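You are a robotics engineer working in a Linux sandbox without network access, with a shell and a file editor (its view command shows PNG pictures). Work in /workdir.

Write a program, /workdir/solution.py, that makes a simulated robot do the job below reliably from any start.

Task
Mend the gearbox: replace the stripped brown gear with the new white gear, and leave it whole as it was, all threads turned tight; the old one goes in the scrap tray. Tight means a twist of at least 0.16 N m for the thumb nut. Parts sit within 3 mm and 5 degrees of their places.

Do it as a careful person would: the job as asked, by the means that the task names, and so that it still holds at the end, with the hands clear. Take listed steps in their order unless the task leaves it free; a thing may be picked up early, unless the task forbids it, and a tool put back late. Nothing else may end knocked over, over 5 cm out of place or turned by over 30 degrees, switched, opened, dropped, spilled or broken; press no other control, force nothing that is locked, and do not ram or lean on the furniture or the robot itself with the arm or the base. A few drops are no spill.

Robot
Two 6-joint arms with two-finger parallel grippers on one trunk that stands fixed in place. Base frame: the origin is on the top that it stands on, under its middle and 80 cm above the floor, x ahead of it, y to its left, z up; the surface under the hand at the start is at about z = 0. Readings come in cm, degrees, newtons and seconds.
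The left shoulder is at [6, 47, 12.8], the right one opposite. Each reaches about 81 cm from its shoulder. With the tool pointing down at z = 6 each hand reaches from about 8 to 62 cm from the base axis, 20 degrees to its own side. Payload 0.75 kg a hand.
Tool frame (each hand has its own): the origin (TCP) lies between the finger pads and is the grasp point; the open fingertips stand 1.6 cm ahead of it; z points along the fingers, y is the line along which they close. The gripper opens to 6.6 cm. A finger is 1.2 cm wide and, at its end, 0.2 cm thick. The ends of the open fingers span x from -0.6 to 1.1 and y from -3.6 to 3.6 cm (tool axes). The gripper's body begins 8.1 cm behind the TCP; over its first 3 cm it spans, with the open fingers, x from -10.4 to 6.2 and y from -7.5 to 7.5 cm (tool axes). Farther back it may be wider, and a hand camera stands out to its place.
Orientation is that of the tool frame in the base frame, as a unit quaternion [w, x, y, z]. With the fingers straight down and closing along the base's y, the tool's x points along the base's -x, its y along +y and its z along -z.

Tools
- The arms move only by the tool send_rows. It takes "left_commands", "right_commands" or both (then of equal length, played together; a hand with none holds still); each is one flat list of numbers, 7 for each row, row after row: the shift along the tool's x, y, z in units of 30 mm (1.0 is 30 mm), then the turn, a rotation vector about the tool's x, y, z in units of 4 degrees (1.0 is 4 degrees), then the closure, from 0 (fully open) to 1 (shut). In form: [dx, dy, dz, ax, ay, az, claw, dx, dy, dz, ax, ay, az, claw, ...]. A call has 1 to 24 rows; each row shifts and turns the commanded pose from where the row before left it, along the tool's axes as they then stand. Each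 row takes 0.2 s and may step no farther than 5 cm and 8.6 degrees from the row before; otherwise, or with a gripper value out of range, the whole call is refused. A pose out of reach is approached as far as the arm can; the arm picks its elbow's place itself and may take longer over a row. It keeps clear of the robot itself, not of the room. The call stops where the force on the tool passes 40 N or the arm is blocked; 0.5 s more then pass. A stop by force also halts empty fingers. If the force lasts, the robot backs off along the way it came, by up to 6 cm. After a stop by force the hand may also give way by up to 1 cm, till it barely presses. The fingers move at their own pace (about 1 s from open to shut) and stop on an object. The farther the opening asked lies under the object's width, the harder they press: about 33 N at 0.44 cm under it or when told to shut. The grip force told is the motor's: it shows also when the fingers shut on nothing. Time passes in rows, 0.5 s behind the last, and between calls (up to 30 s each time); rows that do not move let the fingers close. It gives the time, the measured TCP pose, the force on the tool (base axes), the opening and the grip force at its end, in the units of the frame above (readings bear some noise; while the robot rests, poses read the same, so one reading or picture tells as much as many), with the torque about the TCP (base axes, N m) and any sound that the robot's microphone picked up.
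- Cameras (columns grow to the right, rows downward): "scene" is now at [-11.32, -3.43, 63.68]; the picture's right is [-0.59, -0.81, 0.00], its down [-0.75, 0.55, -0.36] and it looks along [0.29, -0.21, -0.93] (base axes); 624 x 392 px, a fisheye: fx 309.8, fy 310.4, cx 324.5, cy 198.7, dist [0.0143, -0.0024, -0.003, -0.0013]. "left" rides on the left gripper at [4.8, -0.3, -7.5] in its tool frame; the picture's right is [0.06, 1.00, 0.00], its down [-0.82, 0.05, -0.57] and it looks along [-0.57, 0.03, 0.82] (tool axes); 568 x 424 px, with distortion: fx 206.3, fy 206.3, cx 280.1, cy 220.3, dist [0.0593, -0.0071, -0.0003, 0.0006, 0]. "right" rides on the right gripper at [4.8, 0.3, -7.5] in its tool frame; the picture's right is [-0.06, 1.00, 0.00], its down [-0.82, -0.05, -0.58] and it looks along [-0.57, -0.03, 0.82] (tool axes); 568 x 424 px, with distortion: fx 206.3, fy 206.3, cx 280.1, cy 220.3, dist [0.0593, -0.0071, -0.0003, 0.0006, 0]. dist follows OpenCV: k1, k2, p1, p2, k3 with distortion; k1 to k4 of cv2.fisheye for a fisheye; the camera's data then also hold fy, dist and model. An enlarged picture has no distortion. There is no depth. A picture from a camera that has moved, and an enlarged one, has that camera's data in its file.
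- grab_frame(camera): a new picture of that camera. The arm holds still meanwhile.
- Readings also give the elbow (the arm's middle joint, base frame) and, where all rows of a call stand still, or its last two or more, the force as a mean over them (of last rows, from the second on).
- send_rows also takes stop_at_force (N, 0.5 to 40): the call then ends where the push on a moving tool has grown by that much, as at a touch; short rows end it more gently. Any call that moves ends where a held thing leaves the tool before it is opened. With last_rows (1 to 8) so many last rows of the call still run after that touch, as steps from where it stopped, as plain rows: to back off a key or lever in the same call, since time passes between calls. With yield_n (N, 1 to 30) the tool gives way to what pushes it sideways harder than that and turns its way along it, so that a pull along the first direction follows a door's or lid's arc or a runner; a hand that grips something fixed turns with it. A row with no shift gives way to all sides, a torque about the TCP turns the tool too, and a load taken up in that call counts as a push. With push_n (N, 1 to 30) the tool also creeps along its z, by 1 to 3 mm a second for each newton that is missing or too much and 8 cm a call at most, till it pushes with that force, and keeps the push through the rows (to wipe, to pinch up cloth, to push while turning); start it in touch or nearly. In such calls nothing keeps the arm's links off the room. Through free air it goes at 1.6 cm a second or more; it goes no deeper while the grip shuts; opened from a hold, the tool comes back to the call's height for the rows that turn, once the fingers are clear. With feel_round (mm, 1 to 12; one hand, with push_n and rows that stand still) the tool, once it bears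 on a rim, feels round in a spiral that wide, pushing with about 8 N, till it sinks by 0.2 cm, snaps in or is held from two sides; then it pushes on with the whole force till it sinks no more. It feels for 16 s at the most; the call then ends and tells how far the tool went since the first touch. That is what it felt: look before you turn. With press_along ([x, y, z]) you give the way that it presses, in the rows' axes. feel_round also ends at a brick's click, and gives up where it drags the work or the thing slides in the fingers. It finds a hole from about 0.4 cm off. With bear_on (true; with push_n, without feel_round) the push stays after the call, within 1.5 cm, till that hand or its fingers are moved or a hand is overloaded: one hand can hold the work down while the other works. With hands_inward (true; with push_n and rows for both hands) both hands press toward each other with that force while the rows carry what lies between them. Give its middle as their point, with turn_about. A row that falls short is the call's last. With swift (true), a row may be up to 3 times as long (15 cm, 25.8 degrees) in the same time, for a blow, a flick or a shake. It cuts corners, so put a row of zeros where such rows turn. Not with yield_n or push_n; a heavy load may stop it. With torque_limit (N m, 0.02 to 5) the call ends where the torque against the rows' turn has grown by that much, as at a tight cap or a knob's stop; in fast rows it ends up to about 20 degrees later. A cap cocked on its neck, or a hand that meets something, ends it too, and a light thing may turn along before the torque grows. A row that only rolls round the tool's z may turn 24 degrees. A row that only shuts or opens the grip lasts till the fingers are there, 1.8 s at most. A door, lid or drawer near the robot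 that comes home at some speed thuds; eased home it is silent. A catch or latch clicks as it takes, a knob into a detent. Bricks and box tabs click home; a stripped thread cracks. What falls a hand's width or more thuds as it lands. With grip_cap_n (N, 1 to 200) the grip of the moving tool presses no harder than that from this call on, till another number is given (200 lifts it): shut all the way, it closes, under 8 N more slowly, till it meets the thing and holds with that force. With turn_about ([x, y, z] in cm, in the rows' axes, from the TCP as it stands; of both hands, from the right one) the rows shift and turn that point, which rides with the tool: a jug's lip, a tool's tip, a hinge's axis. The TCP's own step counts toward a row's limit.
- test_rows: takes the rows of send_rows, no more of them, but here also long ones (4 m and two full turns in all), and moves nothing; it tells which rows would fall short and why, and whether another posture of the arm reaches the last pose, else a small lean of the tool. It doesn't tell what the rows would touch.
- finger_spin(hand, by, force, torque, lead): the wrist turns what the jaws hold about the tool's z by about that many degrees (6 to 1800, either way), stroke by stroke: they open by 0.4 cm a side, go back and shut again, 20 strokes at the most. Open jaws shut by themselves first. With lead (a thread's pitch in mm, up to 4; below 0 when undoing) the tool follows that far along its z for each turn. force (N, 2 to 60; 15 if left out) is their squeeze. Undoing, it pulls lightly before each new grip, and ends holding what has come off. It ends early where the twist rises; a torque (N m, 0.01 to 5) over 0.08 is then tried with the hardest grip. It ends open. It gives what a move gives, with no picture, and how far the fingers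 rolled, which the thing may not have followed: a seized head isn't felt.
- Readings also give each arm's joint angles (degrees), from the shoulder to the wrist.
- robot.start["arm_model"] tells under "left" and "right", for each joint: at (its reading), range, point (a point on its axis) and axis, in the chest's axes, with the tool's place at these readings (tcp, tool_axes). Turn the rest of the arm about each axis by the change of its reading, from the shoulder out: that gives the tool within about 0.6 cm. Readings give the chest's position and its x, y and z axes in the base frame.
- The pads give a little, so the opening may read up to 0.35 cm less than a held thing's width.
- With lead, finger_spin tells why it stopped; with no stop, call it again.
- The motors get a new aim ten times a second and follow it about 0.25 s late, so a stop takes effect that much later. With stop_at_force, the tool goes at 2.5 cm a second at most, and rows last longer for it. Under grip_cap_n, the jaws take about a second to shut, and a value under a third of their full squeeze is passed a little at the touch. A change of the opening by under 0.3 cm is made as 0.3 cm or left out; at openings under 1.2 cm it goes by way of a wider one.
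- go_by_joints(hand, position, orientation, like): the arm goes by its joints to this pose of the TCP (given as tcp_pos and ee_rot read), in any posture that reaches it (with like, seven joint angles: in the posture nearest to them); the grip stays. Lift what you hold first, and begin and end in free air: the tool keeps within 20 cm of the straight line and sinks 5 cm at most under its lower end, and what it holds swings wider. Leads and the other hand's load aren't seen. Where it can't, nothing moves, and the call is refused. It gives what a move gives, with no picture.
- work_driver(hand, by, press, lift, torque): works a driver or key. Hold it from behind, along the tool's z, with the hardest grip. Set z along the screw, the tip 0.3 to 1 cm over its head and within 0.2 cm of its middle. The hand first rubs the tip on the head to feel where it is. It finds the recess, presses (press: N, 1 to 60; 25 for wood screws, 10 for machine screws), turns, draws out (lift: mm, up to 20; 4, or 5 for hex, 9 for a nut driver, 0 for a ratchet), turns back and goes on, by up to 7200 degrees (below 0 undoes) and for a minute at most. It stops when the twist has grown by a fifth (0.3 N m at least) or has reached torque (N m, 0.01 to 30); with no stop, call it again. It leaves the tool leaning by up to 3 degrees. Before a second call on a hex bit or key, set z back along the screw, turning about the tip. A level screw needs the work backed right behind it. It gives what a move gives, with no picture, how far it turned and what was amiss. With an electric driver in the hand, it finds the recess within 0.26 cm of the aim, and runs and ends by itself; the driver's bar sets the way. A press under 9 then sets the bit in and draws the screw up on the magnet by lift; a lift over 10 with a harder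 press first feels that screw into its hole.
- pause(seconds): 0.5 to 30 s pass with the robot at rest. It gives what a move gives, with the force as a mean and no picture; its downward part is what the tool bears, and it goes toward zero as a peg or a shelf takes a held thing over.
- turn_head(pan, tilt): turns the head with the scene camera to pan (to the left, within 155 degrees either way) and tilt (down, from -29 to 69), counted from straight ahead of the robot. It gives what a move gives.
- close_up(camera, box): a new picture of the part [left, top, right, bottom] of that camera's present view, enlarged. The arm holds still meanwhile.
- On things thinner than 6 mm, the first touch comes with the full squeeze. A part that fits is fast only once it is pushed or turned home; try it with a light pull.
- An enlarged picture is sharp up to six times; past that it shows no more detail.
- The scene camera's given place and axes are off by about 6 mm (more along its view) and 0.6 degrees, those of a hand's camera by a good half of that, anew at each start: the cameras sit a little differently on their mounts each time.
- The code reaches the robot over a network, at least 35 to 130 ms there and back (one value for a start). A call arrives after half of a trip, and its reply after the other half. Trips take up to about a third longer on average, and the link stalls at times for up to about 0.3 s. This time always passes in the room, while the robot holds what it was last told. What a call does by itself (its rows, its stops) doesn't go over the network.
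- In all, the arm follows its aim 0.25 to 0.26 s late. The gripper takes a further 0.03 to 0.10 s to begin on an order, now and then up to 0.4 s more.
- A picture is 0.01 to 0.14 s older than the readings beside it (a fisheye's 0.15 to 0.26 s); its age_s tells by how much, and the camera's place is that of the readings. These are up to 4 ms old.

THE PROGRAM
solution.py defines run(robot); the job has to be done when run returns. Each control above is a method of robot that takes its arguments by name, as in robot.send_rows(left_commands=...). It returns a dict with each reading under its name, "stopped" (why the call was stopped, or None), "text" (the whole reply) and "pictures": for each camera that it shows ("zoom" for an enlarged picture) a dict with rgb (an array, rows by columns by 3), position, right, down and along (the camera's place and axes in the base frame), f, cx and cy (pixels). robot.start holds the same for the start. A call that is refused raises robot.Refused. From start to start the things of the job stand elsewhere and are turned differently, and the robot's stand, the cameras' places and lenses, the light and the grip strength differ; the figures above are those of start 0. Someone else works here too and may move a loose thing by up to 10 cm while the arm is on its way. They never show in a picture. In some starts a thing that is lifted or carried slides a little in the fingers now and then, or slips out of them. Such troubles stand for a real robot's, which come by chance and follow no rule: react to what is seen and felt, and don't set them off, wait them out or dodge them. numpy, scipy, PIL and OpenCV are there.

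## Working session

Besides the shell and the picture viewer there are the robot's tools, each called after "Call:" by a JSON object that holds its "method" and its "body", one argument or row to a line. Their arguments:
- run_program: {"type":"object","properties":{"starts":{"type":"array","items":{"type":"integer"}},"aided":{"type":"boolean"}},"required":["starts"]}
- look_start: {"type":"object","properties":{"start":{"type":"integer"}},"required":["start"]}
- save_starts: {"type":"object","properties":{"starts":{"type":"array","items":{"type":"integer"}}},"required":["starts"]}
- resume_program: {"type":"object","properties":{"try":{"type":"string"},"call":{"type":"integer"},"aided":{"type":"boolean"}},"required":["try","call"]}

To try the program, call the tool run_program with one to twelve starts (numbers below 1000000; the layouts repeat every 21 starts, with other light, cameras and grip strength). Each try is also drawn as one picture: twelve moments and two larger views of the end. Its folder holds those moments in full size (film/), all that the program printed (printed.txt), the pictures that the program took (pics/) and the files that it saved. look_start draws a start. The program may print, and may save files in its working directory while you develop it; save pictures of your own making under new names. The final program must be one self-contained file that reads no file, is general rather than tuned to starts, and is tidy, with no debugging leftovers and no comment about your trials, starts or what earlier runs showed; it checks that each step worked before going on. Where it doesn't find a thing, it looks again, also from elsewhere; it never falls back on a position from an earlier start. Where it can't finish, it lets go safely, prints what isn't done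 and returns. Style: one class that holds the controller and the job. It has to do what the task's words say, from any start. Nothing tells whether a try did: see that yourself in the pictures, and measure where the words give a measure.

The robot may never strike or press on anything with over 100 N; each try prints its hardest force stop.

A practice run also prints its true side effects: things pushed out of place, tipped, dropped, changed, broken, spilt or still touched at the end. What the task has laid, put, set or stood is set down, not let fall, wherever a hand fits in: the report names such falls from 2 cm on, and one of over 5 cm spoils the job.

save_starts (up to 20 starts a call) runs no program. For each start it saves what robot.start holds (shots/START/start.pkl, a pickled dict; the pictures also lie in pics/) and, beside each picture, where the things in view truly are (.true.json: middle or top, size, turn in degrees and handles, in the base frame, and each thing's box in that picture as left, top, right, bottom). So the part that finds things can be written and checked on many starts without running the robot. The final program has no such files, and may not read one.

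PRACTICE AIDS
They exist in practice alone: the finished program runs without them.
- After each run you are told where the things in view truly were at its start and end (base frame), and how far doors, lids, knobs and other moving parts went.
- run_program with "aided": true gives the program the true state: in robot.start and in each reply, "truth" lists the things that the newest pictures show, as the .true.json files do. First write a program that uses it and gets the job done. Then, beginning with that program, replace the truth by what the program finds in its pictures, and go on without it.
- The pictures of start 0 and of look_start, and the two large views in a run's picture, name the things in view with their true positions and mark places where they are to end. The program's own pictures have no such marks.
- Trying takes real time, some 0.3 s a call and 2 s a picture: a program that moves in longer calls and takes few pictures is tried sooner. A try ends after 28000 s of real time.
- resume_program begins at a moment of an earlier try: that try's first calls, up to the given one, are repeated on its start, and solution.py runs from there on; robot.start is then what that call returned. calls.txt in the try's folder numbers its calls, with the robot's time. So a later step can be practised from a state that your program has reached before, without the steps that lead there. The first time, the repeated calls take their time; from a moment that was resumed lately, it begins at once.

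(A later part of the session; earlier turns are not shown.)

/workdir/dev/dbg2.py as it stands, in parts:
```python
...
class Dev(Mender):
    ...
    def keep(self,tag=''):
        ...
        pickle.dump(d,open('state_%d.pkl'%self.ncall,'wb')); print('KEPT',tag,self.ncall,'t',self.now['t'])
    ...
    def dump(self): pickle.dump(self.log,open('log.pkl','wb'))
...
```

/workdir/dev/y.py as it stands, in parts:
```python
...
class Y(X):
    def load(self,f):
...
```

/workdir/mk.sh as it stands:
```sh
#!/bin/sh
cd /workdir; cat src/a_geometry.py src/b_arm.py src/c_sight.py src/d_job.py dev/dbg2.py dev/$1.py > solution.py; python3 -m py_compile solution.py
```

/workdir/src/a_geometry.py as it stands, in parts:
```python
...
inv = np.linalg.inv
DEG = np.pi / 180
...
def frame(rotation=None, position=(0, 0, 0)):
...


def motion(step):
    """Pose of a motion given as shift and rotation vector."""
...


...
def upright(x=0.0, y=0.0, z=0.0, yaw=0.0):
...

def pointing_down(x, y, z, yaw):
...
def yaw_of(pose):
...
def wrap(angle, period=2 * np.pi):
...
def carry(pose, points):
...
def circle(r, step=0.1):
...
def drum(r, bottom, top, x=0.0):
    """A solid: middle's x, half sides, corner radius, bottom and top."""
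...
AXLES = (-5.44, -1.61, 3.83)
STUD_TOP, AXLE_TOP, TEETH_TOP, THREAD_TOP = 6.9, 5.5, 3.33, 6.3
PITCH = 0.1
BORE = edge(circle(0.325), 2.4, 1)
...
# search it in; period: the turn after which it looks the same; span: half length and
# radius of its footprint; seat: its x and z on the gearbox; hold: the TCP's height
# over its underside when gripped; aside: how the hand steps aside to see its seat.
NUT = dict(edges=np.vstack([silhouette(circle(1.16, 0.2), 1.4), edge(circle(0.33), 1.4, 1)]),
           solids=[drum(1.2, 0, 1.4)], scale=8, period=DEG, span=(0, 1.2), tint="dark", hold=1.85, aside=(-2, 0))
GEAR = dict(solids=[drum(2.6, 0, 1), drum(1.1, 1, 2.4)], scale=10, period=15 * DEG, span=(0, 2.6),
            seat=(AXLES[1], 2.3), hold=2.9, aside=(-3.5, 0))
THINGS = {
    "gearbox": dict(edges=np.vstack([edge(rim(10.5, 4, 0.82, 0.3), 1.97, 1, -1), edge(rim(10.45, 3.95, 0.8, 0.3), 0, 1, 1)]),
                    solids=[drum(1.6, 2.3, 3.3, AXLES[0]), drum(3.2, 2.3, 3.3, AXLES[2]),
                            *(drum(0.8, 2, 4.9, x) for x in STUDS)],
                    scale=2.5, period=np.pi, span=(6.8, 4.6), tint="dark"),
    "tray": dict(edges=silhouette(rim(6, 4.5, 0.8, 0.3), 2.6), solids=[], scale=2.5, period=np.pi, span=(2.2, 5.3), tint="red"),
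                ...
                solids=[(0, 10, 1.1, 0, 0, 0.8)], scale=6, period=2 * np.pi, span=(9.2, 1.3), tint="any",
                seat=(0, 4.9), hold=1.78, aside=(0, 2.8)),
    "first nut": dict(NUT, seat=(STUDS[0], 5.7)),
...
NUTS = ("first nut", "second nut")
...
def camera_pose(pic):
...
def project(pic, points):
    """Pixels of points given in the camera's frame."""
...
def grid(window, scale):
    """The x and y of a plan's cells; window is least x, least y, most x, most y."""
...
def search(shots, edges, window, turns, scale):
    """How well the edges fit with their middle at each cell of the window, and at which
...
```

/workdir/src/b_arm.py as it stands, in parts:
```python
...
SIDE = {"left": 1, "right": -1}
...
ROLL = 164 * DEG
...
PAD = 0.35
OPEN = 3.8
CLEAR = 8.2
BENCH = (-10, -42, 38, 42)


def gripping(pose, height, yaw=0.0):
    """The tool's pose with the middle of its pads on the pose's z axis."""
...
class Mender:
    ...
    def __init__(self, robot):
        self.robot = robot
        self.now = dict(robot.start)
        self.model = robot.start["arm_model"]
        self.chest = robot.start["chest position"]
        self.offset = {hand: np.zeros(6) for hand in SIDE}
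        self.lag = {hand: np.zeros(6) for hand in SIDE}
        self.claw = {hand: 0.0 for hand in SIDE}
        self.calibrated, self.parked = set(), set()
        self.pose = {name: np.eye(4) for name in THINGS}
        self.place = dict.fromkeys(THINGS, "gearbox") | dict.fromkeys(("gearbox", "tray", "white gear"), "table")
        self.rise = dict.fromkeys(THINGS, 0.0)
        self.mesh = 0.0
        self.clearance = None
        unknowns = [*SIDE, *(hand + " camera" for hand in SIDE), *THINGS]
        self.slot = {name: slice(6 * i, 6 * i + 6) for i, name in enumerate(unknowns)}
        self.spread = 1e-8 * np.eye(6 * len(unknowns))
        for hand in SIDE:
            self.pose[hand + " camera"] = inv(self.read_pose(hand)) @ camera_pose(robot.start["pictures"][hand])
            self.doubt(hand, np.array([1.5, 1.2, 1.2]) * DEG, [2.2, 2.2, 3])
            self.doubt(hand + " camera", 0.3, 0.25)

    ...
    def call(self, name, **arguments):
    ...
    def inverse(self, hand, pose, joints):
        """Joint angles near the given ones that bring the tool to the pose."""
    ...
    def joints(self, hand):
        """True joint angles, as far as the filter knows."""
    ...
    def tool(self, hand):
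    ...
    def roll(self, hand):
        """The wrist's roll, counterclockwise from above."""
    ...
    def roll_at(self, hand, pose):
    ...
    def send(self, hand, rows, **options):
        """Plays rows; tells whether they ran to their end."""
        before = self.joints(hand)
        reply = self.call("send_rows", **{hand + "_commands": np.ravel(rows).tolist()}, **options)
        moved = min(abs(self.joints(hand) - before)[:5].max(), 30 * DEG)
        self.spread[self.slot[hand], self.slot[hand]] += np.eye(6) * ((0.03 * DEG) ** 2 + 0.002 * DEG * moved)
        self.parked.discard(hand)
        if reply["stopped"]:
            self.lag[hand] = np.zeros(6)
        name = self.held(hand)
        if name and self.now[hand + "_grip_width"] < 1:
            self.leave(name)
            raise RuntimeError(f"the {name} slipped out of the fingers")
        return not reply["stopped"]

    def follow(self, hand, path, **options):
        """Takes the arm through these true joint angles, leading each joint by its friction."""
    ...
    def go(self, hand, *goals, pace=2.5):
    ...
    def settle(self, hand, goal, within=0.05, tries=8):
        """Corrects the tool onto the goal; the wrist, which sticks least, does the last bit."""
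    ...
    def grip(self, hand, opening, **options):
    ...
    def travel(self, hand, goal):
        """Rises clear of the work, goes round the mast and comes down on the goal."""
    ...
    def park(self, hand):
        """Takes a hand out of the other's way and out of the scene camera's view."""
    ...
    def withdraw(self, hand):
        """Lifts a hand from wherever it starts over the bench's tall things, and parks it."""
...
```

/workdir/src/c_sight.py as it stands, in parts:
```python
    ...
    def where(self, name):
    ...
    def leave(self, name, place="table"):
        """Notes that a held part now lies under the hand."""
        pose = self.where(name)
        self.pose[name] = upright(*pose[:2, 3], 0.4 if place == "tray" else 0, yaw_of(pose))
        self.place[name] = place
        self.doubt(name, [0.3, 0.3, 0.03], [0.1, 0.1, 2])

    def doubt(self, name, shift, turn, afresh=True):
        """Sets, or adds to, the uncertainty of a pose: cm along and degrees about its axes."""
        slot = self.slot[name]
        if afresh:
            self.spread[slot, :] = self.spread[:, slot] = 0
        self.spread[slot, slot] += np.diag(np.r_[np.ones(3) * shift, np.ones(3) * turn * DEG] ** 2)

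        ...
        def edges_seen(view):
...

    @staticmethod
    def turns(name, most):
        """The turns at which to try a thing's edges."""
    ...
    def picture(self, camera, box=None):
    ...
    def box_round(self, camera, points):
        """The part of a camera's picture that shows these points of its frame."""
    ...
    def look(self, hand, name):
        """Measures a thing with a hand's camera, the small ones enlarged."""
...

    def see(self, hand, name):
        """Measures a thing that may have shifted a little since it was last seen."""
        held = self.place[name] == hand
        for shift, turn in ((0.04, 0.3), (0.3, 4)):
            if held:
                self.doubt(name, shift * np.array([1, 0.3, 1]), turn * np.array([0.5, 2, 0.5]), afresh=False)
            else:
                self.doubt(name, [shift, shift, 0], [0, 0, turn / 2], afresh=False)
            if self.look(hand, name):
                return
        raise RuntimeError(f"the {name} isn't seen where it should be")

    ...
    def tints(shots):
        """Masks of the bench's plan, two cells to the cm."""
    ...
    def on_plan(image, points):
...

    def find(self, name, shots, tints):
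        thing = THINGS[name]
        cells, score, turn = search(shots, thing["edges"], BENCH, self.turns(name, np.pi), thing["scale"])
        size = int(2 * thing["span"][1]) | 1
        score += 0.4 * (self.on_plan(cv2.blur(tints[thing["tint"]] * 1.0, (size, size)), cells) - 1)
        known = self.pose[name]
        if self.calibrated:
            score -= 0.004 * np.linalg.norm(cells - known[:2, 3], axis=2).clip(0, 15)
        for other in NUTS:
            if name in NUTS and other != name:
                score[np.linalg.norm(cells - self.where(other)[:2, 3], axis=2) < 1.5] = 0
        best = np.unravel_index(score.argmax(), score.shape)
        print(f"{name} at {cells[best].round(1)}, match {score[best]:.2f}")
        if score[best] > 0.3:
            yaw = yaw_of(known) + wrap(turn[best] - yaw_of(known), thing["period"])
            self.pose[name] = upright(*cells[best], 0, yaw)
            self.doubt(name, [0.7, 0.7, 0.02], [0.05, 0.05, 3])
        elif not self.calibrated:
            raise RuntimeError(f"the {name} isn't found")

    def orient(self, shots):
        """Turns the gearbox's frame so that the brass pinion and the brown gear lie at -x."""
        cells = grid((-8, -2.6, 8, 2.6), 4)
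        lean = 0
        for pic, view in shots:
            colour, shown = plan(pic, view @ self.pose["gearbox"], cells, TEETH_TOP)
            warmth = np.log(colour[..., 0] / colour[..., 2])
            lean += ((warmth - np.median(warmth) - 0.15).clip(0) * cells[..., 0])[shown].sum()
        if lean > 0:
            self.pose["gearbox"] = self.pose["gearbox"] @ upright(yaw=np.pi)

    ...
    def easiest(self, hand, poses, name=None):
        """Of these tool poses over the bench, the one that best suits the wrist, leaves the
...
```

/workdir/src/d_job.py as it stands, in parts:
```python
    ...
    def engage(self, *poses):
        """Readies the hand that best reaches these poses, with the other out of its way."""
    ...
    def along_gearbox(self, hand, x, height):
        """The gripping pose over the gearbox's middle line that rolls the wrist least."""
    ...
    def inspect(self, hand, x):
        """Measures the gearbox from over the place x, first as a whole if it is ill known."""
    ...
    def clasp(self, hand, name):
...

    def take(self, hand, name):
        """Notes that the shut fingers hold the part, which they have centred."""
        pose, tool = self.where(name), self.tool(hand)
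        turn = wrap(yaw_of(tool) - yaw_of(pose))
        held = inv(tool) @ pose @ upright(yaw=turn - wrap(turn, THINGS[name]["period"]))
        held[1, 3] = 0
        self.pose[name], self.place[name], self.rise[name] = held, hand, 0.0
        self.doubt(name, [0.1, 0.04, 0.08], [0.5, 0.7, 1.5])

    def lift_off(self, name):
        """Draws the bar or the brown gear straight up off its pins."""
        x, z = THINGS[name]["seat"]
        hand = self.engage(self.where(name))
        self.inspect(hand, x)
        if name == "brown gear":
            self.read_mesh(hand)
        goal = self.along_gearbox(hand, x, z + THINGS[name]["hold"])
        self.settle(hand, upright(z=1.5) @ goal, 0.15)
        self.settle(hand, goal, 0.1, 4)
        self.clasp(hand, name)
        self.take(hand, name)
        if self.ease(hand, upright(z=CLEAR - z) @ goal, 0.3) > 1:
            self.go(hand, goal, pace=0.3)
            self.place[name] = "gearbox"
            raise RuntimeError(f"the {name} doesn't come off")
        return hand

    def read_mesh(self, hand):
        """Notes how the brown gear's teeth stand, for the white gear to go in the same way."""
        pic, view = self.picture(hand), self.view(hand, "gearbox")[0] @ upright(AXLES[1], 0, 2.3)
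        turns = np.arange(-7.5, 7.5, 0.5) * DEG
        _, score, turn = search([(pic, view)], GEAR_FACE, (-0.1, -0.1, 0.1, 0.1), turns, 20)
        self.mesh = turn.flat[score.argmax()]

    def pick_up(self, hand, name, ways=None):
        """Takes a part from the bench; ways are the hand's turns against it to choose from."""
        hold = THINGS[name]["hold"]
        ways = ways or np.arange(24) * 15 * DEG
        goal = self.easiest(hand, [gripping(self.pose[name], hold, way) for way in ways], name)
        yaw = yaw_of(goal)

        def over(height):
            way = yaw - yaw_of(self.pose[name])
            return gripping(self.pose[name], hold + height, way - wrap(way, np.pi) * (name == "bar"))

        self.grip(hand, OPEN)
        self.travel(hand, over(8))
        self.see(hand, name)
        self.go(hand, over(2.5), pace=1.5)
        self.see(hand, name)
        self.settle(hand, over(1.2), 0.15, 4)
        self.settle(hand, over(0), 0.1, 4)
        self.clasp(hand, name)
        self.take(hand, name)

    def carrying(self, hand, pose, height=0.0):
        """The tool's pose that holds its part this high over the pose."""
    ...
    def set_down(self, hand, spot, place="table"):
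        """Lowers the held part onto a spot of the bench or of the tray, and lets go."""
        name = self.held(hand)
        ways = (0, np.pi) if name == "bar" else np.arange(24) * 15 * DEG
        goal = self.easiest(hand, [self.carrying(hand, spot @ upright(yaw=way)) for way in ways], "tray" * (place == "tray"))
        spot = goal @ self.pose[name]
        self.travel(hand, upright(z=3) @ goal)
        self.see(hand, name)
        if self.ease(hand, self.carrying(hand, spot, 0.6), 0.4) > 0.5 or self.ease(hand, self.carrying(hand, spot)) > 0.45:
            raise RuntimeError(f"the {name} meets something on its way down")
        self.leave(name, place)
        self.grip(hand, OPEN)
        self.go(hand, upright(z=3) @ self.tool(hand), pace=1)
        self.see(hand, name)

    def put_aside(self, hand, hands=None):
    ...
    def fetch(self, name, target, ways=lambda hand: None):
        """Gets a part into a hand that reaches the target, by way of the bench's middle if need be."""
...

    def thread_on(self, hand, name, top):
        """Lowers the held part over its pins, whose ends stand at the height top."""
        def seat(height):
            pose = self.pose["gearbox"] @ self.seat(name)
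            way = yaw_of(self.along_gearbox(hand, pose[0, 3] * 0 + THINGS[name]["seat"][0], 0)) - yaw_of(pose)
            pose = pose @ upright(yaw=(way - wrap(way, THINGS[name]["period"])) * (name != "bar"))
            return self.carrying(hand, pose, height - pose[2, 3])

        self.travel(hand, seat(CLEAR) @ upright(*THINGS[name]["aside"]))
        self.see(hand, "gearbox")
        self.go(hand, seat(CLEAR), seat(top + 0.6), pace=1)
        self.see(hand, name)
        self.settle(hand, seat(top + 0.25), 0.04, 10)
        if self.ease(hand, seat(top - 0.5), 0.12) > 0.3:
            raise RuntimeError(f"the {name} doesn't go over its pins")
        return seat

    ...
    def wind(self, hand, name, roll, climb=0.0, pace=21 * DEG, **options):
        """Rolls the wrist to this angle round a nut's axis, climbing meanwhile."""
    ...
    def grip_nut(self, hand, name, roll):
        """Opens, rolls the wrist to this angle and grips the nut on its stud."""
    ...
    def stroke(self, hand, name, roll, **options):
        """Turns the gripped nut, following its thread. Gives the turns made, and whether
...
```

Call:
{"method": "resume_program", "body": {
  "try": "015_start9",
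  "call": 346,
  "aided": true
}}

```text
start 9: the program ran to its end; ended at 590 s after 66 calls; force stops 0; side effects: gb nut0 is still touched; picture: runs/016_start9/film.png
truly, at the start (base frame, cm): gearbox base middle [14.6, -23.6, 3.4], turned -83.0 degrees; brass pinion middle [13.9, -18.2, 3.5], turned -83.0 degrees; white gear middle [6.5, 13.9, 1.2], turned 80.0 degrees; black output wheel middle [15.0, -27.4, 3.5], turned -83.0 degrees; bearing bar middle [14.6, -23.6, 5.3], turned -83.0 degrees; thumb nut middle [13.5, -14.9, 6.4], turned -83.0 degrees; thumb nut middle [15.7, -32.3, 6.4], turned -83.0 degrees; stripped brown gear middle [14.4, -22.0, 3.5], turned -75.0 degrees; scrap tray top [0.0, -26.0, 0.4], turned -90.0 degrees; spray bottle trigger middle [38.7, -54.1, 22.5], turned to -0.0 degrees (shut 0.0, open 20.0); spray bottle middle [40.0, -57.5, 13.5], turned -70.0 degrees; steel parts dish middle [39.0, -34.0, 2.1], turned -90.0 degrees; dowel pin middle [41.6, 34.1, 2.9], turned -90.0 degrees; dowel pin middle [36.4, 34.1, 2.9], turned -90.0 degrees; dowel pin middle [41.6, 28.9, 2.9], turned -90.0 degrees; pin stand middle [39.0, 31.5, 0.9], turned -90.0 degrees
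truly, at the end (base frame, cm): gearbox base middle [14.5, -23.8, 3.4], turned -82.0 degrees; brass pinion middle [13.8, -18.4, 3.5], turned -82.0 degrees; white gear middle [14.3, -22.1, 3.5], turned 105.0 degrees; black output wheel middle [15.0, -27.5, 3.5], turned -82.0 degrees; bearing bar middle [14.5, -23.8, 5.3], turned -82.0 degrees; thumb nut middle [13.3, -15.0, 6.3], turned -26.0 degrees; stripped brown gear middle [0.0, -26.5, 1.6], turned -59.0 degrees; scrap tray top [0.0, -26.0, 0.4], turned -90.0 degrees; scrap tray middle [0.0, -26.0, 1.3], turned -90.0 degrees; dowel pin middle [36.4, 34.1, 2.9], turned -90.0 degrees; dowel pin middle [36.4, 28.9, 2.9], turned -90.0 degrees; pin stand middle [39.0, 31.5, 0.9], turned -90.0 degrees; dowel pin middle [41.6, 34.1, 2.9], turned -90.0 degrees; dowel pin middle [41.6, 28.9, 2.9], turned -90.0 degrees; usb stick middle [34.5, 4.5, 0.4], turned -87.0 degrees; bench scale middle [42.5, -15.0, 0.9], turned -90.0 degrees
truly, parts that move: spray bottle trigger turns from 0 (shut) to 20 (open) degrees: -0 at the start, -0 to -0 on the way, -0 at the end; bench scale tare button slides from 0 (shut) to 2 (open) mm: -0 at the start, -0 to -0 on the way, -0 at the end
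KEPT regripped 352 t 537.3
0 roll 157.8 w 2.24 T [-0.19, -0.04, 0.06] F [-0.4, 6.3, -6.1] [136.0]
6 roll 121.9 w 2.24 T [-0.07, 0.02, 0.1] F [-1.4, 4.1, -7.5] [100.0]
12 roll 86.0 w 2.24 T [-0.06, 0.15, 0.1] F [-0.6, 6.5, -4.9] [64.0]
18 roll 49.9 w 2.24 T [-0.08, 0.1, 0.11] F [-0.3, 7.5, -3.7] [28.0]
23 roll 20.9 w 2.24 T [0.01, -0.01, 0.2] F [-0.4, 6.8, -4.6] [-1.0]
24 roll 15.3 w 2.24 T [0.12, 0.09, 0.23] F [-0.5, 2.3, -6.3] [-7.0]
25 roll 12.6 w 2.24 T [0.21, -0.05, 0.25] F [-1.2, 3.7, -5.8] [-9.0]
26 roll 9.9 w 2.24 T [0.12, 0.12, 0.27] F [-0.9, 4.3, -6.3] [-12.0]
27 roll 6.6 w 2.24 T [0.16, 0.07, 0.29] F [0.0, 4.1, -5.0] [-15.0]
28 roll 4.2 w 2.24 T [0.1, -0.16, 0.41] F [0.6, 5.2, -6.3] [-17.0]
29 roll 1.4 w 2.24 T [-0.07, -0.07, 0.42] F [0.3, 4.5, -3.8] [-19.0]
30 roll -1.1 w 2.24 T [0.05, -0.18, 0.44] F [0.2, 5.2, -3.0] [-21.0]
31 roll -5.3 w 2.24 T [0.1, -0.01, 0.39] F [0.2, 3.3, -3.3] [-24.0]
32 roll -7.9 w 2.27 T [-0.06, -0.2, 0.34] F [0.8, 4.4, 0.0] [-24.0]
33 roll -11.4 w 2.27 T [-0.01, 0.06, 0.37] F [-0.8, 1.4, -2.4] [-25.0]
34 roll -14.3 w 2.3 T [0.06, 0.21, 0.36] F [0.0, -1.7, 0.0] [-25.0]
35 roll -17.3 w 2.3 T [-0.1, 0.02, 0.33] F [-2.3, -1.7, 0.1] [-25.0]
36 roll -20.2 w 2.27 T [-0.17, -0.01, 0.26] F [-0.7, -1.4, -0.1] [-26.0]
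37 roll -23.2 w 2.27 T [-0.15, -0.06, 0.21] F [-2.1, -0.1, 0.4] [-26.0]
38 roll -26.8 w 2.24 T [0.03, 0.09, 0.21] F [0.2, -1.0, -0.1] [-26.0]
      truth gearbox base [14.5, -23.8, 3.4] -82.0 0
      truth thumb nut [13.3, -15.0, 6.3] -26.0 0
      truth thumb nut [24.7, -32.9, 0.7] -142.0 0
KEPT end 412 t 589.5
```

```bash
cd /workdir && cat > dev/e12.py <<'EOF'

def run(robot):
    s=Dev(robot,'016_start9/state_412.pkl')
    try:
        hand='right'; name=NUTS[0]
        def show(k):
            s.picture(hand); y=[(t['yaw'],t['centre'][2]) for t in s.now['truth'] if 'nut' in t['name'] and t['centre'][2]>3]
            print(k,'roll %.1f'%(s.roll(hand)/DEG),'w',s.now[hand+'_grip_width'],s.now[hand+'_grip_force'],'T',s.now[hand+'_wrist_torque'],y)
        s.send(hand,[[0]*6+[s.claw[hand]]])
        s.grip(hand,OPEN)
        s.wind(hand,name,ROLL)
        for k in range(6):
            s.wind(hand,name,s.roll(hand)-4*DEG,pace=2*DEG); print('open',s.now[hand+'_wrist_torque'][2],end='; ')
        print()
        for rep in range(3):
            s.grip_nut(hand,name,ROLL)
            for k in range(5):
                s.stroke(hand,name,s.roll(hand)-4*DEG,pace=2*DEG); show(k)
        s.grip_nut(hand,name,ROLL)
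        s.stroke(hand,name,0); show('swift')
        s.grip(hand,OPEN)
        s.settle(hand,s.where(name)@pointing_down(0,0,1.75,yaw_of(inv(s.where(name))@s.tool(hand))),0.05,6)
        r=s.call('finger_spin',hand=hand,by=120,force=60,torque=2.0); show('spin')
        print(r['text'][:400])
    except Exception: traceback.print_exc(file=__import__('sys').stdout); s.keep('failed')
    finally: s.dump()
EOF
./mk.sh e12
```

```text
(no output)
```

Call:
{"method": "resume_program", "body": {
  "try": "016_start9",
  "call": 412,
  "aided": true
}}

```text
start 9: the program ran to its end; ended at 665 s after 65 calls; force stops 0; side effects: none; picture: runs/017_start9/film.png
truly, at the start (base frame, cm): gearbox base middle [14.6, -23.6, 3.4], turned -83.0 degrees; brass pinion middle [13.9, -18.2, 3.5], turned -83.0 degrees; white gear middle [6.5, 13.9, 1.2], turned 80.0 degrees; black output wheel middle [15.0, -27.4, 3.5], turned -83.0 degrees; bearing bar middle [14.6, -23.6, 5.3], turned -83.0 degrees; thumb nut middle [13.5, -14.9, 6.4], turned -83.0 degrees; thumb nut middle [15.7, -32.3, 6.4], turned -83.0 degrees; stripped brown gear middle [14.4, -22.0, 3.5], turned -75.0 degrees; scrap tray top [0.0, -26.0, 0.4], turned -90.0 degrees; spray bottle trigger middle [38.7, -54.1, 22.5], turned to -0.0 degrees (shut 0.0, open 20.0); spray bottle middle [40.0, -57.5, 13.5], turned -70.0 degrees; steel parts dish middle [39.0, -34.0, 2.1], turned -90.0 degrees; dowel pin middle [41.6, 34.1, 2.9], turned -90.0 degrees; dowel pin middle [36.4, 34.1, 2.9], turned -90.0 degrees; dowel pin middle [41.6, 28.9, 2.9], turned -90.0 degrees; pin stand middle [39.0, 31.5, 0.9], turned -90.0 degrees
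truly, at the end (base frame, cm): gearbox base middle [14.4, -24.5, 3.4], turned -81.0 degrees; brass pinion middle [13.5, -19.1, 3.5], turned -81.0 degrees; white gear middle [14.1, -22.9, 3.5], turned 107.0 degrees; black output wheel middle [15.0, -28.2, 3.5], turned -81.0 degrees; bearing bar middle [14.3, -24.5, 5.3], turned -81.0 degrees; thumb nut middle [13.0, -15.8, 6.3], turned -30.0 degrees; thumb nut middle [24.7, -32.9, 0.7], turned -142.0 degrees; stripped brown gear middle [0.0, -26.5, 1.6], turned -59.0 degrees; scrap tray top [0.0, -26.0, 0.4], turned -90.0 degrees; scrap tray middle [0.0, -26.0, 1.3], turned -90.0 degrees; bench scale tare button middle [33.9, -20.5, 1.9], slid to -0.0 (shut 0.0, open 0.2); dowel pin middle [36.4, 34.1, 2.9], turned -90.0 degrees; dowel pin middle [36.4, 28.9, 2.9], turned -90.0 degrees; pin stand middle [39.0, 31.5, 0.9], turned -90.0 degrees; dowel pin middle [41.6, 34.1, 2.9], turned -90.0 degrees; dowel pin middle [41.6, 28.9, 2.9], turned -90.0 degrees
truly, parts that move: spray bottle trigger turns from 0 (shut) to 20 (open) degrees: -0 at the start, -0 to -0 on the way, -0 at the end; bench scale tare button slides from 0 (shut) to 2 (open) mm: -0 at the start, -0 to -0 on the way, -0 at the end
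open -0.02; open 0.04; open 0.04; open 0.1; open 0.1; open 0.07; 
0 roll 161.5 w 2.3 30.8 T [-0.01, 0.03, 0.34] [(-26.0, 6.3)]
1 roll 157.5 w 2.27 31.8 T [-0.01, 0.01, 0.3] [(-26.0, 6.3)]
2 roll 153.1 w 2.24 31.1 T [-0.04, 0.02, 0.24] [(-26.0, 6.3)]
3 roll 149.4 w 2.24 30.9 T [-0.06, -0.02, 0.27] [(-26.0, 6.3)]
4 roll 145.2 w 2.24 30.7 T [-0.03, -0.01, 0.43] [(-27.0, 6.3)]
0 roll 161.4 w 2.3 31.0 T [0.04, 0.03, 0.32] [(-27.0, 6.3)]
1 roll 156.7 w 2.27 30.8 T [-0.1, -0.06, 0.29] [(-27.0, 6.3)]
2 roll 152.9 w 2.24 31.0 T [-0.03, 0.04, 0.26] [(-27.0, 6.3)]
3 roll 148.6 w 2.24 31.4 T [0.08, 0.03, 0.27] [(-27.0, 6.3)]
4 roll 144.5 w 2.24 31.1 T [-0.05, -0.01, 0.4] [(-28.0, 6.3)]
0 roll 161.0 w 2.3 31.3 T [-0.09, 0.05, 0.33] [(-28.0, 6.3)]
1 roll 156.8 w 2.27 31.2 T [-0.08, 0.04, 0.25] [(-28.0, 6.3)]
2 roll 152.6 w 2.27 30.7 T [0.09, -0.01, 0.25] [(-28.0, 6.3)]
3 roll 148.6 w 2.24 30.7 T [-0.07, 0.01, 0.2] [(-28.0, 6.3)]
4 roll 144.6 w 2.24 30.7 T [-0.1, -0.02, 0.25] [(-29.0, 6.3)]
  >> 469 send_rows stopped in row 8 (right hand): the held thing left the tool; the commanded pose is now the measured one
swift roll 5.8 w 0.0 22.2 T [-0.04, -0.06, -0.05] [(-30.0, 6.3)]
[475] settle [ 0.02 -0.   -0.05] yaw -0.07 calls 4
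  >> 476 finger_spin fingers rolled: 95.0 | strokes: 3 | stopped: it turns too hard, or the strokes slip, at about 0.40 N m
spin roll -100.5 w 3.61 0.0 T [0.04, 0.0, -0.02] [(-30.0, 6.3)]
t: 664.6
left_tcp_pos: [22.77, 35.9, 19.64]
left_ee_rot: [-0.006, 0.006, 1.0, 0.005]
left_force: [0.4, -0.8, 0.0]
left_mean force: [-0.11, -0.21, -0.16]
left_wrist_torque: [-0.01, 0.0, -0.02]
left_grip_width: 3.84
left_grip_force: 0.0
left_joint angles: [33.5, -29.3, 0.0, 123.6, 0.0, 86.6, 32.8]
left_elbow: [-1.9, 52.2, 41.9]
right_tcp_pos: [15.08, -16.91, 7.33]
right_ee_rot: [0.0, 0.235, 0.972, -
```

```bash
cd /workdir && python3 - <<'EOF'
import pickle,glob
for f in sorted(glob.glob('runs/0*/log.pkl')):
    try: L=pickle.load(open(f,'rb'))
    except Exception as e: continue
    import numpy as np
    out=[]
    for h in('left','right'):
        try:
            g=[r[2][h+'_grip_force'] for r in L if 1.9<r[2].get(h+'_grip_width',0)<2.5]
            if g: out.append((h,np.percentile(g,[10,50,90]).round(1)))
        except Exception: pass
    print(f,out)
EOF
```

```text
runs/003_start0/log.pkl []
runs/004_start0/log.pkl [('right', array([0., 0., 0.]))]
runs/006_start25/log.pkl []
runs/006_start26/log.pkl []
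runs/006_start33/log.pkl []
runs/006_start36/log.pkl []
runs/006_start39/log.pkl []
runs/007_start0/log.pkl []
runs/008_start0/log.pkl [('right', array([32.6, 33. , 33.3]))]
runs/009_start0/log.pkl [('right', array([32.7, 33. , 33.4]))]
runs/010_start0/log.pkl [('right', array([32.6, 33. , 33.4]))]
runs/011_start0/log.pkl [('left', array([32.8, 33. , 33.4])), ('right', array([32.7, 33.1, 33.3]))]
runs/014_start0/log.pkl [('left', array([32.6, 33. , 33.1])), ('right', array([32.7, 33. , 33.4]))]
runs/014_start12/log.pkl [('left', array([29.6, 30. , 30.3]))]
runs/014_start7/log.pkl [('left', array([32.7, 33.1, 33.4]))]
runs/014_start9/log.pkl [('left', array([30.7, 30.8, 31. ])), ('right', array([30.7, 31. , 31.4]))]
runs/015_start9/log.pkl [('right', array([30.6, 30.9, 31.2]))]
runs/016_start9/log.pkl [('right', array([30.7, 31. , 31.5]))]
runs/017_start9/log.pkl [('right', array([30.7, 31. , 31.4]))]
```

```bash
cd /workdir && cp -r src src_v1 && python3 - <<'EOF'
import re
def sub(path, old, new, count=1):
    s=open(path).read(); assert old in s, (path, old); open(path,'w').write(s.replace(old,new,count))

A,B,C='src/a_geometry.py','src/b_arm.py','src/c_sight.py'
sub(A,'solids=[drum(1.2, 0, 1.4)], scale=8, period=DEG, span=(0, 1.2), tint="dark", hold=1.85, aside=(-2, 0))',
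      'solids=[drum(1.0, 0, 1.4)], scale=8, period=DEG, span=(0, 1.2), tint="dark",\n           pins=STUD_TOP, hold=1.85, aside=(-2, 0))')
sub(A,'seat=(AXLES[1], 2.3), hold=2.9','seat=(AXLES[1], 2.3), pins=AXLE_TOP, hold=2.9')
sub(A,'seat=(0, 4.9), hold=1.78','seat=(0, 4.9), pins=STUD_TOP, hold=1.78')
sub(A,'''# radius of its footprint; seat: its x and z on the gearbox; hold: the TCP's height
# over its underside when gripped; aside: how the hand steps aside to see its seat.''',
'''# radius of its footprint; seat: its x and z on the gearbox; pins: the height of the pins
# it goes over; hold: the TCP's height over its underside when gripped; aside: how the
# hand steps aside to see its seat.''')
sub(A,'STUD_TOP, AXLE_TOP, TEETH_TOP, THREAD_TOP = 6.9, 5.5, 3.33, 6.3\nPITCH = 0.1','STUD_TOP, AXLE_TOP, TEETH_TOP = 6.9, 5.5, 3.33\nTHREAD, PITCH = 0.6, 0.1')
sub(B,'''            self.leave(name)
            raise''','''            self.lose(name)
            raise''')
sub(B,'BENCH = (-10, -42, 38, 42)','BENCH = (-10, -42, 38, 42)\nTWIST = 0.2')
sub(B,'self.calibrated, self.parked = set(), set()','self.calibrated, self.parked, self.found = set(), set(), set()')
sub(C,'''    def doubt(self''','''    def lose(self, name):
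        """Notes where a part that left the fingers has fallen: down its pins, or onto the bench."""
        x, y, z = (inv(self.pose["gearbox"]) @ self.where(name))[:3, 3]
        if np.hypot(x - THINGS[name]["seat"][0], y) < 0.3 and z < THINGS[name]["pins"] + 0.1:
            self.place[name] = "gearbox"
        else:
            self.leave(name)

    def doubt(self''')
s=open(C).read()
i=s.index('    def see(self'); j=s.index('    @staticmethod\n    def tints')
s=s[:i]+'''    def sees(self, hand, name):
        """Measures a thing that may have shifted since it was last seen; tells whether it could."""
        for shift, turn in ((0.04, 0.3), (0.25, 3), (0.6, 8)):
            if self.place[name] == hand:
                self.doubt(name, shift * np.array([1, 0.3, 1]), turn * np.array([0.5, 2, 0.5]), afresh=False)
            else:
                self.doubt(name, [shift, shift, 0], [0, 0, turn / 2], afresh=False)
            if self.look(hand, name):
                return True
        return False

    def see(self, hand, name):
        if not self.sees(hand, name):
            raise RuntimeError(f"the {name} isn't seen where it should be")

    def shots_from_head(self):
        """Enlarged pictures of the bench's two halves, each with its view of the base frame."""
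        for hand in SIDE:
            self.park(hand)
        self.call("turn_head", pan=0, tilt=68.5)
        eye = inv(camera_pose(self.picture("scene")))
        shots = []
        for side in SIDE.values():
            half = grid((BENCH[0], 0, BENCH[2], BENCH[3] + 3), 1).reshape(-1, 2) * [1, side] - [0, 2 * side]
            pic = self.picture("scene", self.box_round("scene", carry(eye, np.pad(half, ((0, 0), (0, 1))))))
            shots.append((pic, inv(camera_pose(pic))))
        return shots

    def shots_from_hand(self, hand):
        """Pictures all round from a hand held high, taken over its fingers."""
        shots = []
        for yaw in np.array([-135, -45, 45, 135]) * DEG:
            self.travel(hand, pointing_down(18, 16 * SIDE[hand], 20, yaw - 70 * DEG * SIDE[hand]))
            pic = self.picture(hand, (90, 0, 480, 230))
            shots.append((pic, inv(self.tool(hand) @ self.pose[hand + " camera"])))
        self.park(hand)
        return shots

    def survey(self):
        """Finds the loose things and the free room on the bench."""
        shots = self.shots_from_head()
        bare = self.tints(shots)["light"].astype(np.uint8)
        self.clearance = cv2.distanceTransform(np.pad(bare[1:-1, 1:-1], 1), cv2.DIST_L2, 5) / 2
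        missing = [name for name in THINGS if self.place[name] == "table" and not self.find(name, shots)]
        for hand in SIDE:
            if missing and not self.held(hand):
                shots = self.shots_from_hand(hand)
                missing = [name for name in missing if not self.find(name, shots)]
        for name in set(missing) - self.found:
            raise RuntimeError(f"the {name} isn't found")

'''+s[j:]
i=s.index('    def find(self'); j=s.index('    def orient')
s=s[:i]+'''    def find(self, name, shots):
        """Searches the bench for a thing, first near where it last lay; tells whether it is there."""
        thing, known = THINGS[name], self.pose[name]
        cells, score, turn = search(shots, thing["edges"], BENCH, self.turns(name, np.pi), thing["scale"])
        size = int(2 * thing["span"][1]) | 1
        score += 0.4 * (self.on_plan(cv2.blur(self.tints(shots)[thing["tint"]] * 1.0, (size, size)), cells) - 1)
        if name in self.found:
            score -= 0.004 * np.linalg.norm(cells - known[:2, 3], axis=2).clip(0, 15)
        for other in NUTS:
            if name in NUTS and other != name:
                score[np.linalg.norm(cells - self.where(other)[:2, 3], axis=2) < 1.5] = 0
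        best = np.unravel_index(score.argmax(), score.shape)
        print(f"{name} at {cells[best].round(1)}, match {score[best]:.2f}")
        if score[best] < 0.3:
            return False
        self.pose[name] = upright(*cells[best], 0, yaw_of(known) + wrap(turn[best] - yaw_of(known), thing["period"]))
        self.doubt(name, [0.8, 0.8, 0.02], [0.05, 0.05, 3])
        if name == "gearbox" and name not in self.found:
            self.orient(shots)
        self.found.add(name)
        return True

'''+s[j:]
open(C,'w').write(s)
sub(C,'''        self.place[name] = place
        self.doubt(name, [0.3''','''        self.place[name] = place
        self.found.add(name)
        self.doubt(name, [0.3''')

D='src/d_job.py'
s=open(D).read()
i=s.index('    def take(self'); j=s.index('    def read_mesh')
s=s[:i]+'''    def take(self, hand, name):
        """Grips a part and notes how it sits between the fingers, which centre it."""
        self.clasp(hand, name)
        pose, tool = self.where(name), self.tool(hand)
        turn = wrap(yaw_of(tool) - yaw_of(pose))
        held = inv(tool) @ pose @ upright(yaw=turn - wrap(turn, THINGS[name]["period"]))
        held[1:3, 3] = 0, min(held[2, 3], THINGS[name]["hold"] + 0.3)
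        self.pose[name], self.place[name] = held, hand
        self.doubt(name, [0.1, 0.04, 0.08], [0.5, 0.7, 1.5])

    def draw(self, hand, name):
        """Takes a part on the gearbox and draws it up off its pins; tells whether it came."""
        start, height = self.tool(hand), THINGS[name]["pins"] + 0.8 - self.where(name)[2, 3]
        self.take(hand, name)
        if self.ease(hand, upright(z=height) @ start, 0.25) < 0.6:
            return True
        self.go(hand, start, pace=0.3)
        self.place[name] = "gearbox"
        return False

    def lift_off(self, name):
        x, z = THINGS[name]["seat"]
        hand = self.engage(self.where(name))
        self.inspect(hand, x)
        if name == "brown gear":
            self.read_mesh(hand)
        goal = self.along_gearbox(hand, x, z + THINGS[name]["hold"])
        self.settle(hand, upright(z=2) @ goal, 0.15)
        if self.ease(hand, goal, 0.4) < 0.3:
            self.settle(hand, goal, 0.1, 4)
        if not self.draw(hand, name):
            raise RuntimeError(f"the {name} doesn't come off")

'''+s[j:]
s=s.replace('''        self.settle(hand, over(1.2), 0.15, 4)
        self.settle(hand, over(0), 0.1, 4)
        self.clasp(hand, name)
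        self.take(hand, name)
''','''        self.settle(hand, over(1.6), 0.15, 4)
        if self.ease(hand, over(0), 0.4) > 0.4:
            raise RuntimeError(f"the fingers meet something at the {name}")
        self.settle(hand, over(0), 0.1, 4)
        self.take(hand, name)
''')
s=s.replace('''        self.travel(hand, upright(z=3) @ goal)
        self.see(hand, name)
''','''        self.travel(hand, upright(z=3) @ goal)
        self.sees(hand, name)
''')
i=s.index('    def thread_on')
s=s[:i]+'''    def seating(self, hand, name, height):
        """The tool's pose that holds its part over its seat, with its underside at this height."""
        seat, thing = self.pose["gearbox"] @ self.seat(name), THINGS[name]
        way = yaw_of(self.along_gearbox(hand, thing["seat"][0], 0)) - yaw_of(seat)
        seat = seat @ upright(yaw=(way - wrap(way, thing["period"])) * (name != "bar"))
        return self.carrying(hand, seat, height - seat[2, 3])

    def thread_on(self, hand, name):
        """Brings the held part over its pins and eases it onto them."""
        top = THINGS[name]["pins"]
        for x, y in ((0, 0), (0, 0), (0.13, 0), (-0.13, 0), (0, 0.13), (0, -0.13)):
            self.travel(hand, self.seating(hand, name, CLEAR) @ upright(*THINGS[name]["aside"]))
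            self.see(hand, "gearbox")
            self.go(hand, self.seating(hand, name, CLEAR), self.seating(hand, name, top + 0.6), pace=1)
            self.see(hand, name)
            self.settle(hand, self.seating(hand, name, top + 0.25) @ upright(x, y), 0.04, 10)
            if self.ease(hand, self.seating(hand, name, top - 0.55) @ upright(x, y), 0.12) < 0.3:
                return
        raise RuntimeError(f"the {name} doesn't go over its pins")

    def send_home(self, hand, name):
        """Lowers a part down its pins, turning or shifting it a little where it catches."""
        depth = THINGS[name]["seat"][1] - 0.05
        for k in (0, 1, -1, 2, -2, 3, -3, 4, -4):
            nudge = upright(0.05 * np.sign(k), 0.03 * (k % 3 - 1) * (k != 0)) if name == "bar" else upright(yaw=k * 2.5 * DEG)
            goal = self.seating(hand, name, depth) @ upright(PAD) @ nudge @ upright(-PAD)
            if k:
                self.go(hand, upright(z=self.tool(hand)[2, 3] - goal[2, 3] + 0.05) @ goal, pace=0.3)
            if self.ease(hand, goal, 0.15) < 0.3:
                return
        raise RuntimeError(f"the {name} doesn't go home")

    # ------------------------------------------------------------ nuts

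    def wind(self, hand, name, roll, climb=0.0, pace=21 * DEG, **options):
        """Rolls the wrist to this angle round a nut's axis, climbing meanwhile."""
        axis, path = self.where(name), [self.joints(hand)]
        yaw, turn = yaw_of(inv(axis) @ self.tool(hand)), roll - self.roll(hand)
        n = int(abs(turn) / pace) + 1
        for t in np.arange(1, n + 1) / n:
            path.append(self.inverse(hand, gripping(axis, NUT["hold"] + t * climb, yaw + t * turn), path[-1]))
        return self.follow(hand, path[1:], swift=True, **options)

    def grip_nut(self, hand, name, roll):
        """Opens, rolls the wrist to this angle and grips the nut on its stud."""
        def centred():
            return gripping(self.where(name), NUT["hold"], yaw_of(inv(self.where(name)) @ self.tool(hand)))

        self.grip(hand, OPEN)
        self.settle(hand, centred(), 0.3, 3)
        self.wind(hand, name, roll)
        self.doubt("gearbox", [0.04, 0.04, 0], [0, 0, 0.2], afresh=False)
        self.look(hand, "gearbox")
        self.settle(hand, centred(), 0.08, 4)
        self.clasp(hand, name)

    def stroke(self, hand, name, roll, **options):
        """Turns the gripped nut, following its thread; tells whether the stroke ran to its end."""
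        start = self.roll(hand)

        def rise_at(roll):
            return np.clip(self.rise[name] + PITCH * (roll - start) / (2 * np.pi), 0, THREAD)

        through = self.wind(hand, name, roll, rise_at(roll) - self.rise[name], **options)
        self.rise[name] = rise_at(self.roll(hand))
        if self.now[hand + "_grip_width"] < 1.9:
            raise RuntimeError(f"the fingers slid off the {name}")
        return through

    def unscrew(self, name):
        hand = self.engage(self.where(name))
        self.inspect(hand, THINGS[name]["seat"][0])
        for _ in range(12):
            self.grip_nut(hand, name, -ROLL)
            self.stroke(hand, name, ROLL)
            if self.rise[name] > THREAD - 0.02 and self.draw(hand, name):
                return
        raise RuntimeError(f"the {name} doesn't come off")

    def screw_down(self, name):
        """Runs a nut down its stud; it is tight when a fresh grip meets the full twist at once."""
        hand = self.engage(self.where(name))
        self.inspect(hand, THINGS[name]["seat"][0])
        met = False
        for _ in range(14):
            self.grip_nut(hand, name, ROLL)
            if met and not self.stroke(hand, name, ROLL - 24 * DEG, pace=1.5 * DEG, torque_limit=TWIST):
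                self.grip(hand, OPEN)
                return
            pace = 21 * DEG if self.rise[name] > PITCH else 7 * DEG
            met = not self.stroke(hand, name, -ROLL, pace=pace, torque_limit=0.8 * TWIST)
        raise RuntimeError(f"the {name} doesn't get tight")

    # ------------------------------------------------------------ the job

    def prepare(self, _):
        for hand in SIDE:
            self.withdraw(hand)
        self.survey()

    def take_off(self, name):
        if self.place[name] == "gearbox":
            (self.unscrew if name in NUTS else self.lift_off)(name)
            self.put_aside(self.place[name])

    def scrap(self, name):
        if self.place[name] == "gearbox":
            self.lift_off(name)
        hand = self.fetch(name, self.pose["tray"])
        over = [self.carrying(hand, self.pose["tray"] @ upright(yaw=k * np.pi / 2), CLEAR + 3) for k in range(4)]
        self.travel(hand, self.easiest(hand, over, "tray") @ upright(-3))
        self.see(hand, "tray")
        self.set_down(hand, self.pose["tray"] @ upright(z=0.4), "tray")

    def fit(self, name):
        """Puts the white gear or the bar in its seat."""
        def ways(hand):
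            def roll(way):
                return max(abs(self.roll_at(hand, self.pose[thing] @ upright(yaw=way))) for thing in (name, "gearbox"))
            return [min((0, np.pi), key=roll)] if name == "bar" else None

        if self.place[name] == "gearbox":
            self.lift_off(name)
        hand = self.fetch(name, self.pose["gearbox"] @ self.seat(name), ways)
        self.thread_on(hand, name)
        self.send_home(hand, name)
        self.place[name] = "gearbox"
        self.grip(hand, OPEN)

    def fasten(self, name):
        if self.place[name] != "gearbox":
            hand = self.fetch(name, self.pose["gearbox"] @ self.seat(name))
            self.thread_on(hand, name)
            self.place[name] = "gearbox"
        self.screw_down(name)

    def finish(self, _):
        for hand in SIDE:
            self.park(hand)

    def recover(self):
        """Frees the hands and looks at the bench afresh."""
        for hand in SIDE:
            if not self.held(hand):
                self.grip(hand, OPEN)
        self.survey()
        for hand in SIDE:
            if self.held(hand):
                self.put_aside(hand)

    def attempt(self, step, name):
        """Does a step, recovering and repeating it where it fails; tells whether it got done."""
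        for tries in range(5):
            try:
                if tries and step != self.prepare:
                    self.recover()
                step(name)
                return True
            except (RuntimeError, self.robot.Refused) as trouble:
                print(f"Trouble: {trouble}.")
        return False

    def run(self):
        steps = [(self.prepare, "parts"), *((self.take_off, name) for name in (*NUTS, "bar")),
                 (self.scrap, "brown gear"), (self.fit, "white gear"), (self.fit, "bar"),
                 *((self.fasten, name) for name in NUTS), (self.finish, "job")]
        for i, (step, name) in enumerate(steps):
            if not self.attempt(step, name):
                print("Not done:", ", ".join(f"{step.__name__} {name}" for step, name in steps[i:]))
                self.attempt(self.finish, None)
                return
        print("The gearbox is mended.")
'''
open(D,'w').write(s)
EOF
cat > dev/dbg2.py <<'EOF'

import pickle, os, traceback, sys
np.set_printoptions(precision=2, suppress=True, linewidth=200)
LOG=open('dev.txt','w',buffering=1)
def note(*a,**k): __import__('builtins').print(*a,**k,file=LOG)
def print(*a,**k):
    note(*a)
    if not str(a[0]).endswith(tuple('0123456789')) : __import__('builtins').print(*a)
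class Dev(Mender):
    log=[]; chatty=False
    def __init__(self,robot,state=None):
        self.ncall=0
        if state:
            self.robot=robot; self.now=dict(robot.start); d=pickle.load(open('/workdir/runs/'+state,'rb')); robot.start['pictures']=d.pop('pics'); self.__dict__.update(d)
            self.__dict__.setdefault('found',set(THINGS))
        else: super().__init__(robot)
    def keep(self,tag=''):
        d={k:v for k,v in self.__dict__.items() if k not in('robot','now')}; d['pics']=self.robot.start['pictures']
        pickle.dump(d,open('state_%d.pkl'%self.ncall,'wb')); note('KEPT',tag,self.ncall,'t',self.now['t'])
    def call(self,name,**k):
        r=super().call(name,**k); self.ncall+=1
        self.log.append((name,k,{a:b for a,b in r.items() if a!='pictures'}))
        extra=[l for l in r['text'].split('\n') if not l.startswith(('t:','left','right','chest','head','taken')) and 'times; it has' not in l]
        if r['stopped'] or extra: note('  >>',self.ncall,name,(' | '.join(extra) or r['stopped'])[:130])
        return r
    def state(self):
        d={k:v for k,v in self.__dict__.items() if k not in('robot','clearance')}; d['now']={k:v for k,v in self.now.items() if k!='pictures'}; return d
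    def measure(self,hand,pic,name,*a):
        pickle.dump((self.state(),hand,pic,name),open('m_%03d.pkl'%self.ncall,'wb'))
        return super().measure(hand,pic,name,*a)
    def find(self,name,shots):
        f='f_%03d.pkl'%self.ncall
        if not os.path.exists(f): pickle.dump((self.state(),shots),open(f,'wb'))
        r=super().find(name,shots); self.tr(name.split()[-1]); return r
    def fitted(self,pic,view,step,edges_seen,expected,name,share):
        view=view@motion(step); edges=edges_seen(view)
        note('[%d] %-10s n %3d share %.2f surprise %.1f'%(self.ncall,name,len(edges),share,np.sqrt(step@np.linalg.solve(expected,step))),step/np.repeat([1,DEG],3))
        im=np.ascontiguousarray(pic['rgb'][...,::-1]); im=cv2.resize(im,None,fx=1.5,fy=1.5,interpolation=cv2.INTER_CUBIC)
        for u in (project(pic,carry(view,edges[:,:3]))+.5)*1.5-.5: cv2.circle(im,(int(u[0]*16),int(u[1]*16)),18,(255,0,255),-1,cv2.LINE_AA,4)
        cv2.imwrite('fit_%03d_%s.jpg'%(self.ncall,name.replace(' ','_')),im)
    def ease(self,hand,goal,*a):
        n=self.ncall; r=super().ease(hand,goal,*a); m=self.tool(hand)[:3,3]-goal[:3,3]
        note('[%d] ease'%self.ncall,self.held(hand),'to z %.2f'%goal[2,3],'left',m,'calls',self.ncall-n,'F',self.now[hand+'_force']); return r
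    def settle(self,hand,goal,within=.05,tries=8):
        n=self.ncall; super().settle(hand,goal,within,tries); m=self.tool(hand)[:3,3]-goal[:3,3]
        if within<.06 or self.chatty: note('[%d] settle'%self.ncall,m,'yaw %.2f'%(wrap(yaw_of(self.tool(hand))-yaw_of(goal))/DEG),'calls',self.ncall-n)
    def stroke(self,hand,name,roll,**k):
        y=[(t['yaw'],t['centre'][2]) for t in self.now.get('truth',[]) if 'nut' in t['name'] and np.linalg.norm(t['centre'][:2]-self.where(name)[:2,3])<4]
        a=self.roll(hand)/DEG; r=super().stroke(hand,name,roll,**k)
        note('[%d] stroke'%self.ncall,name,'%.0f -> %.0f'%(a,self.roll(hand)/DEG),r,'rise %.2f'%self.rise[name],'w',self.now[hand+'_grip_width'],'T',self.now[hand+'_wrist_torque'][2],'F',self.now[hand+'_force'],'before',y); return r
    def tr(self,*names):
        for t in self.now.get('truth',[]):
            if any(n in t['name'] for n in names) and 'centre' in t: note('      truth',t['name'],t['centre'],t.get('yaw'),t.get('tilt'))
    def dump(self): pickle.dump(self.log,open('log.pkl','wb'))
    def attempt(self,step,name):
        note('=====',step.__name__,name); r=super().attempt(step,name); self.keep(step.__name__); return r
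    def recover(self):
        self.keep('before recover'); super().recover()
def guarded(s,f):
    try: f()
    except Exception: traceback.print_exc(file=sys.stdout); traceback.print_exc(file=LOG); s.keep('failed')
    finally: s.dump()
EOF
cat > dev/e13.py <<'EOF'

class Dev2(Dev):
    def fit(self,name):
        if name=='white gear' and not getattr(self,'surveyed',0):
            self.surveyed=1; self.survey()
        super().fit(name)
def run(robot):
    s=Dev2(robot); guarded(s,s.run)
EOF
./mk.sh e13; python3 -m pyflakes solution.py 2>&1 | head
```

```text
python3.13: No module named pyflakes
```

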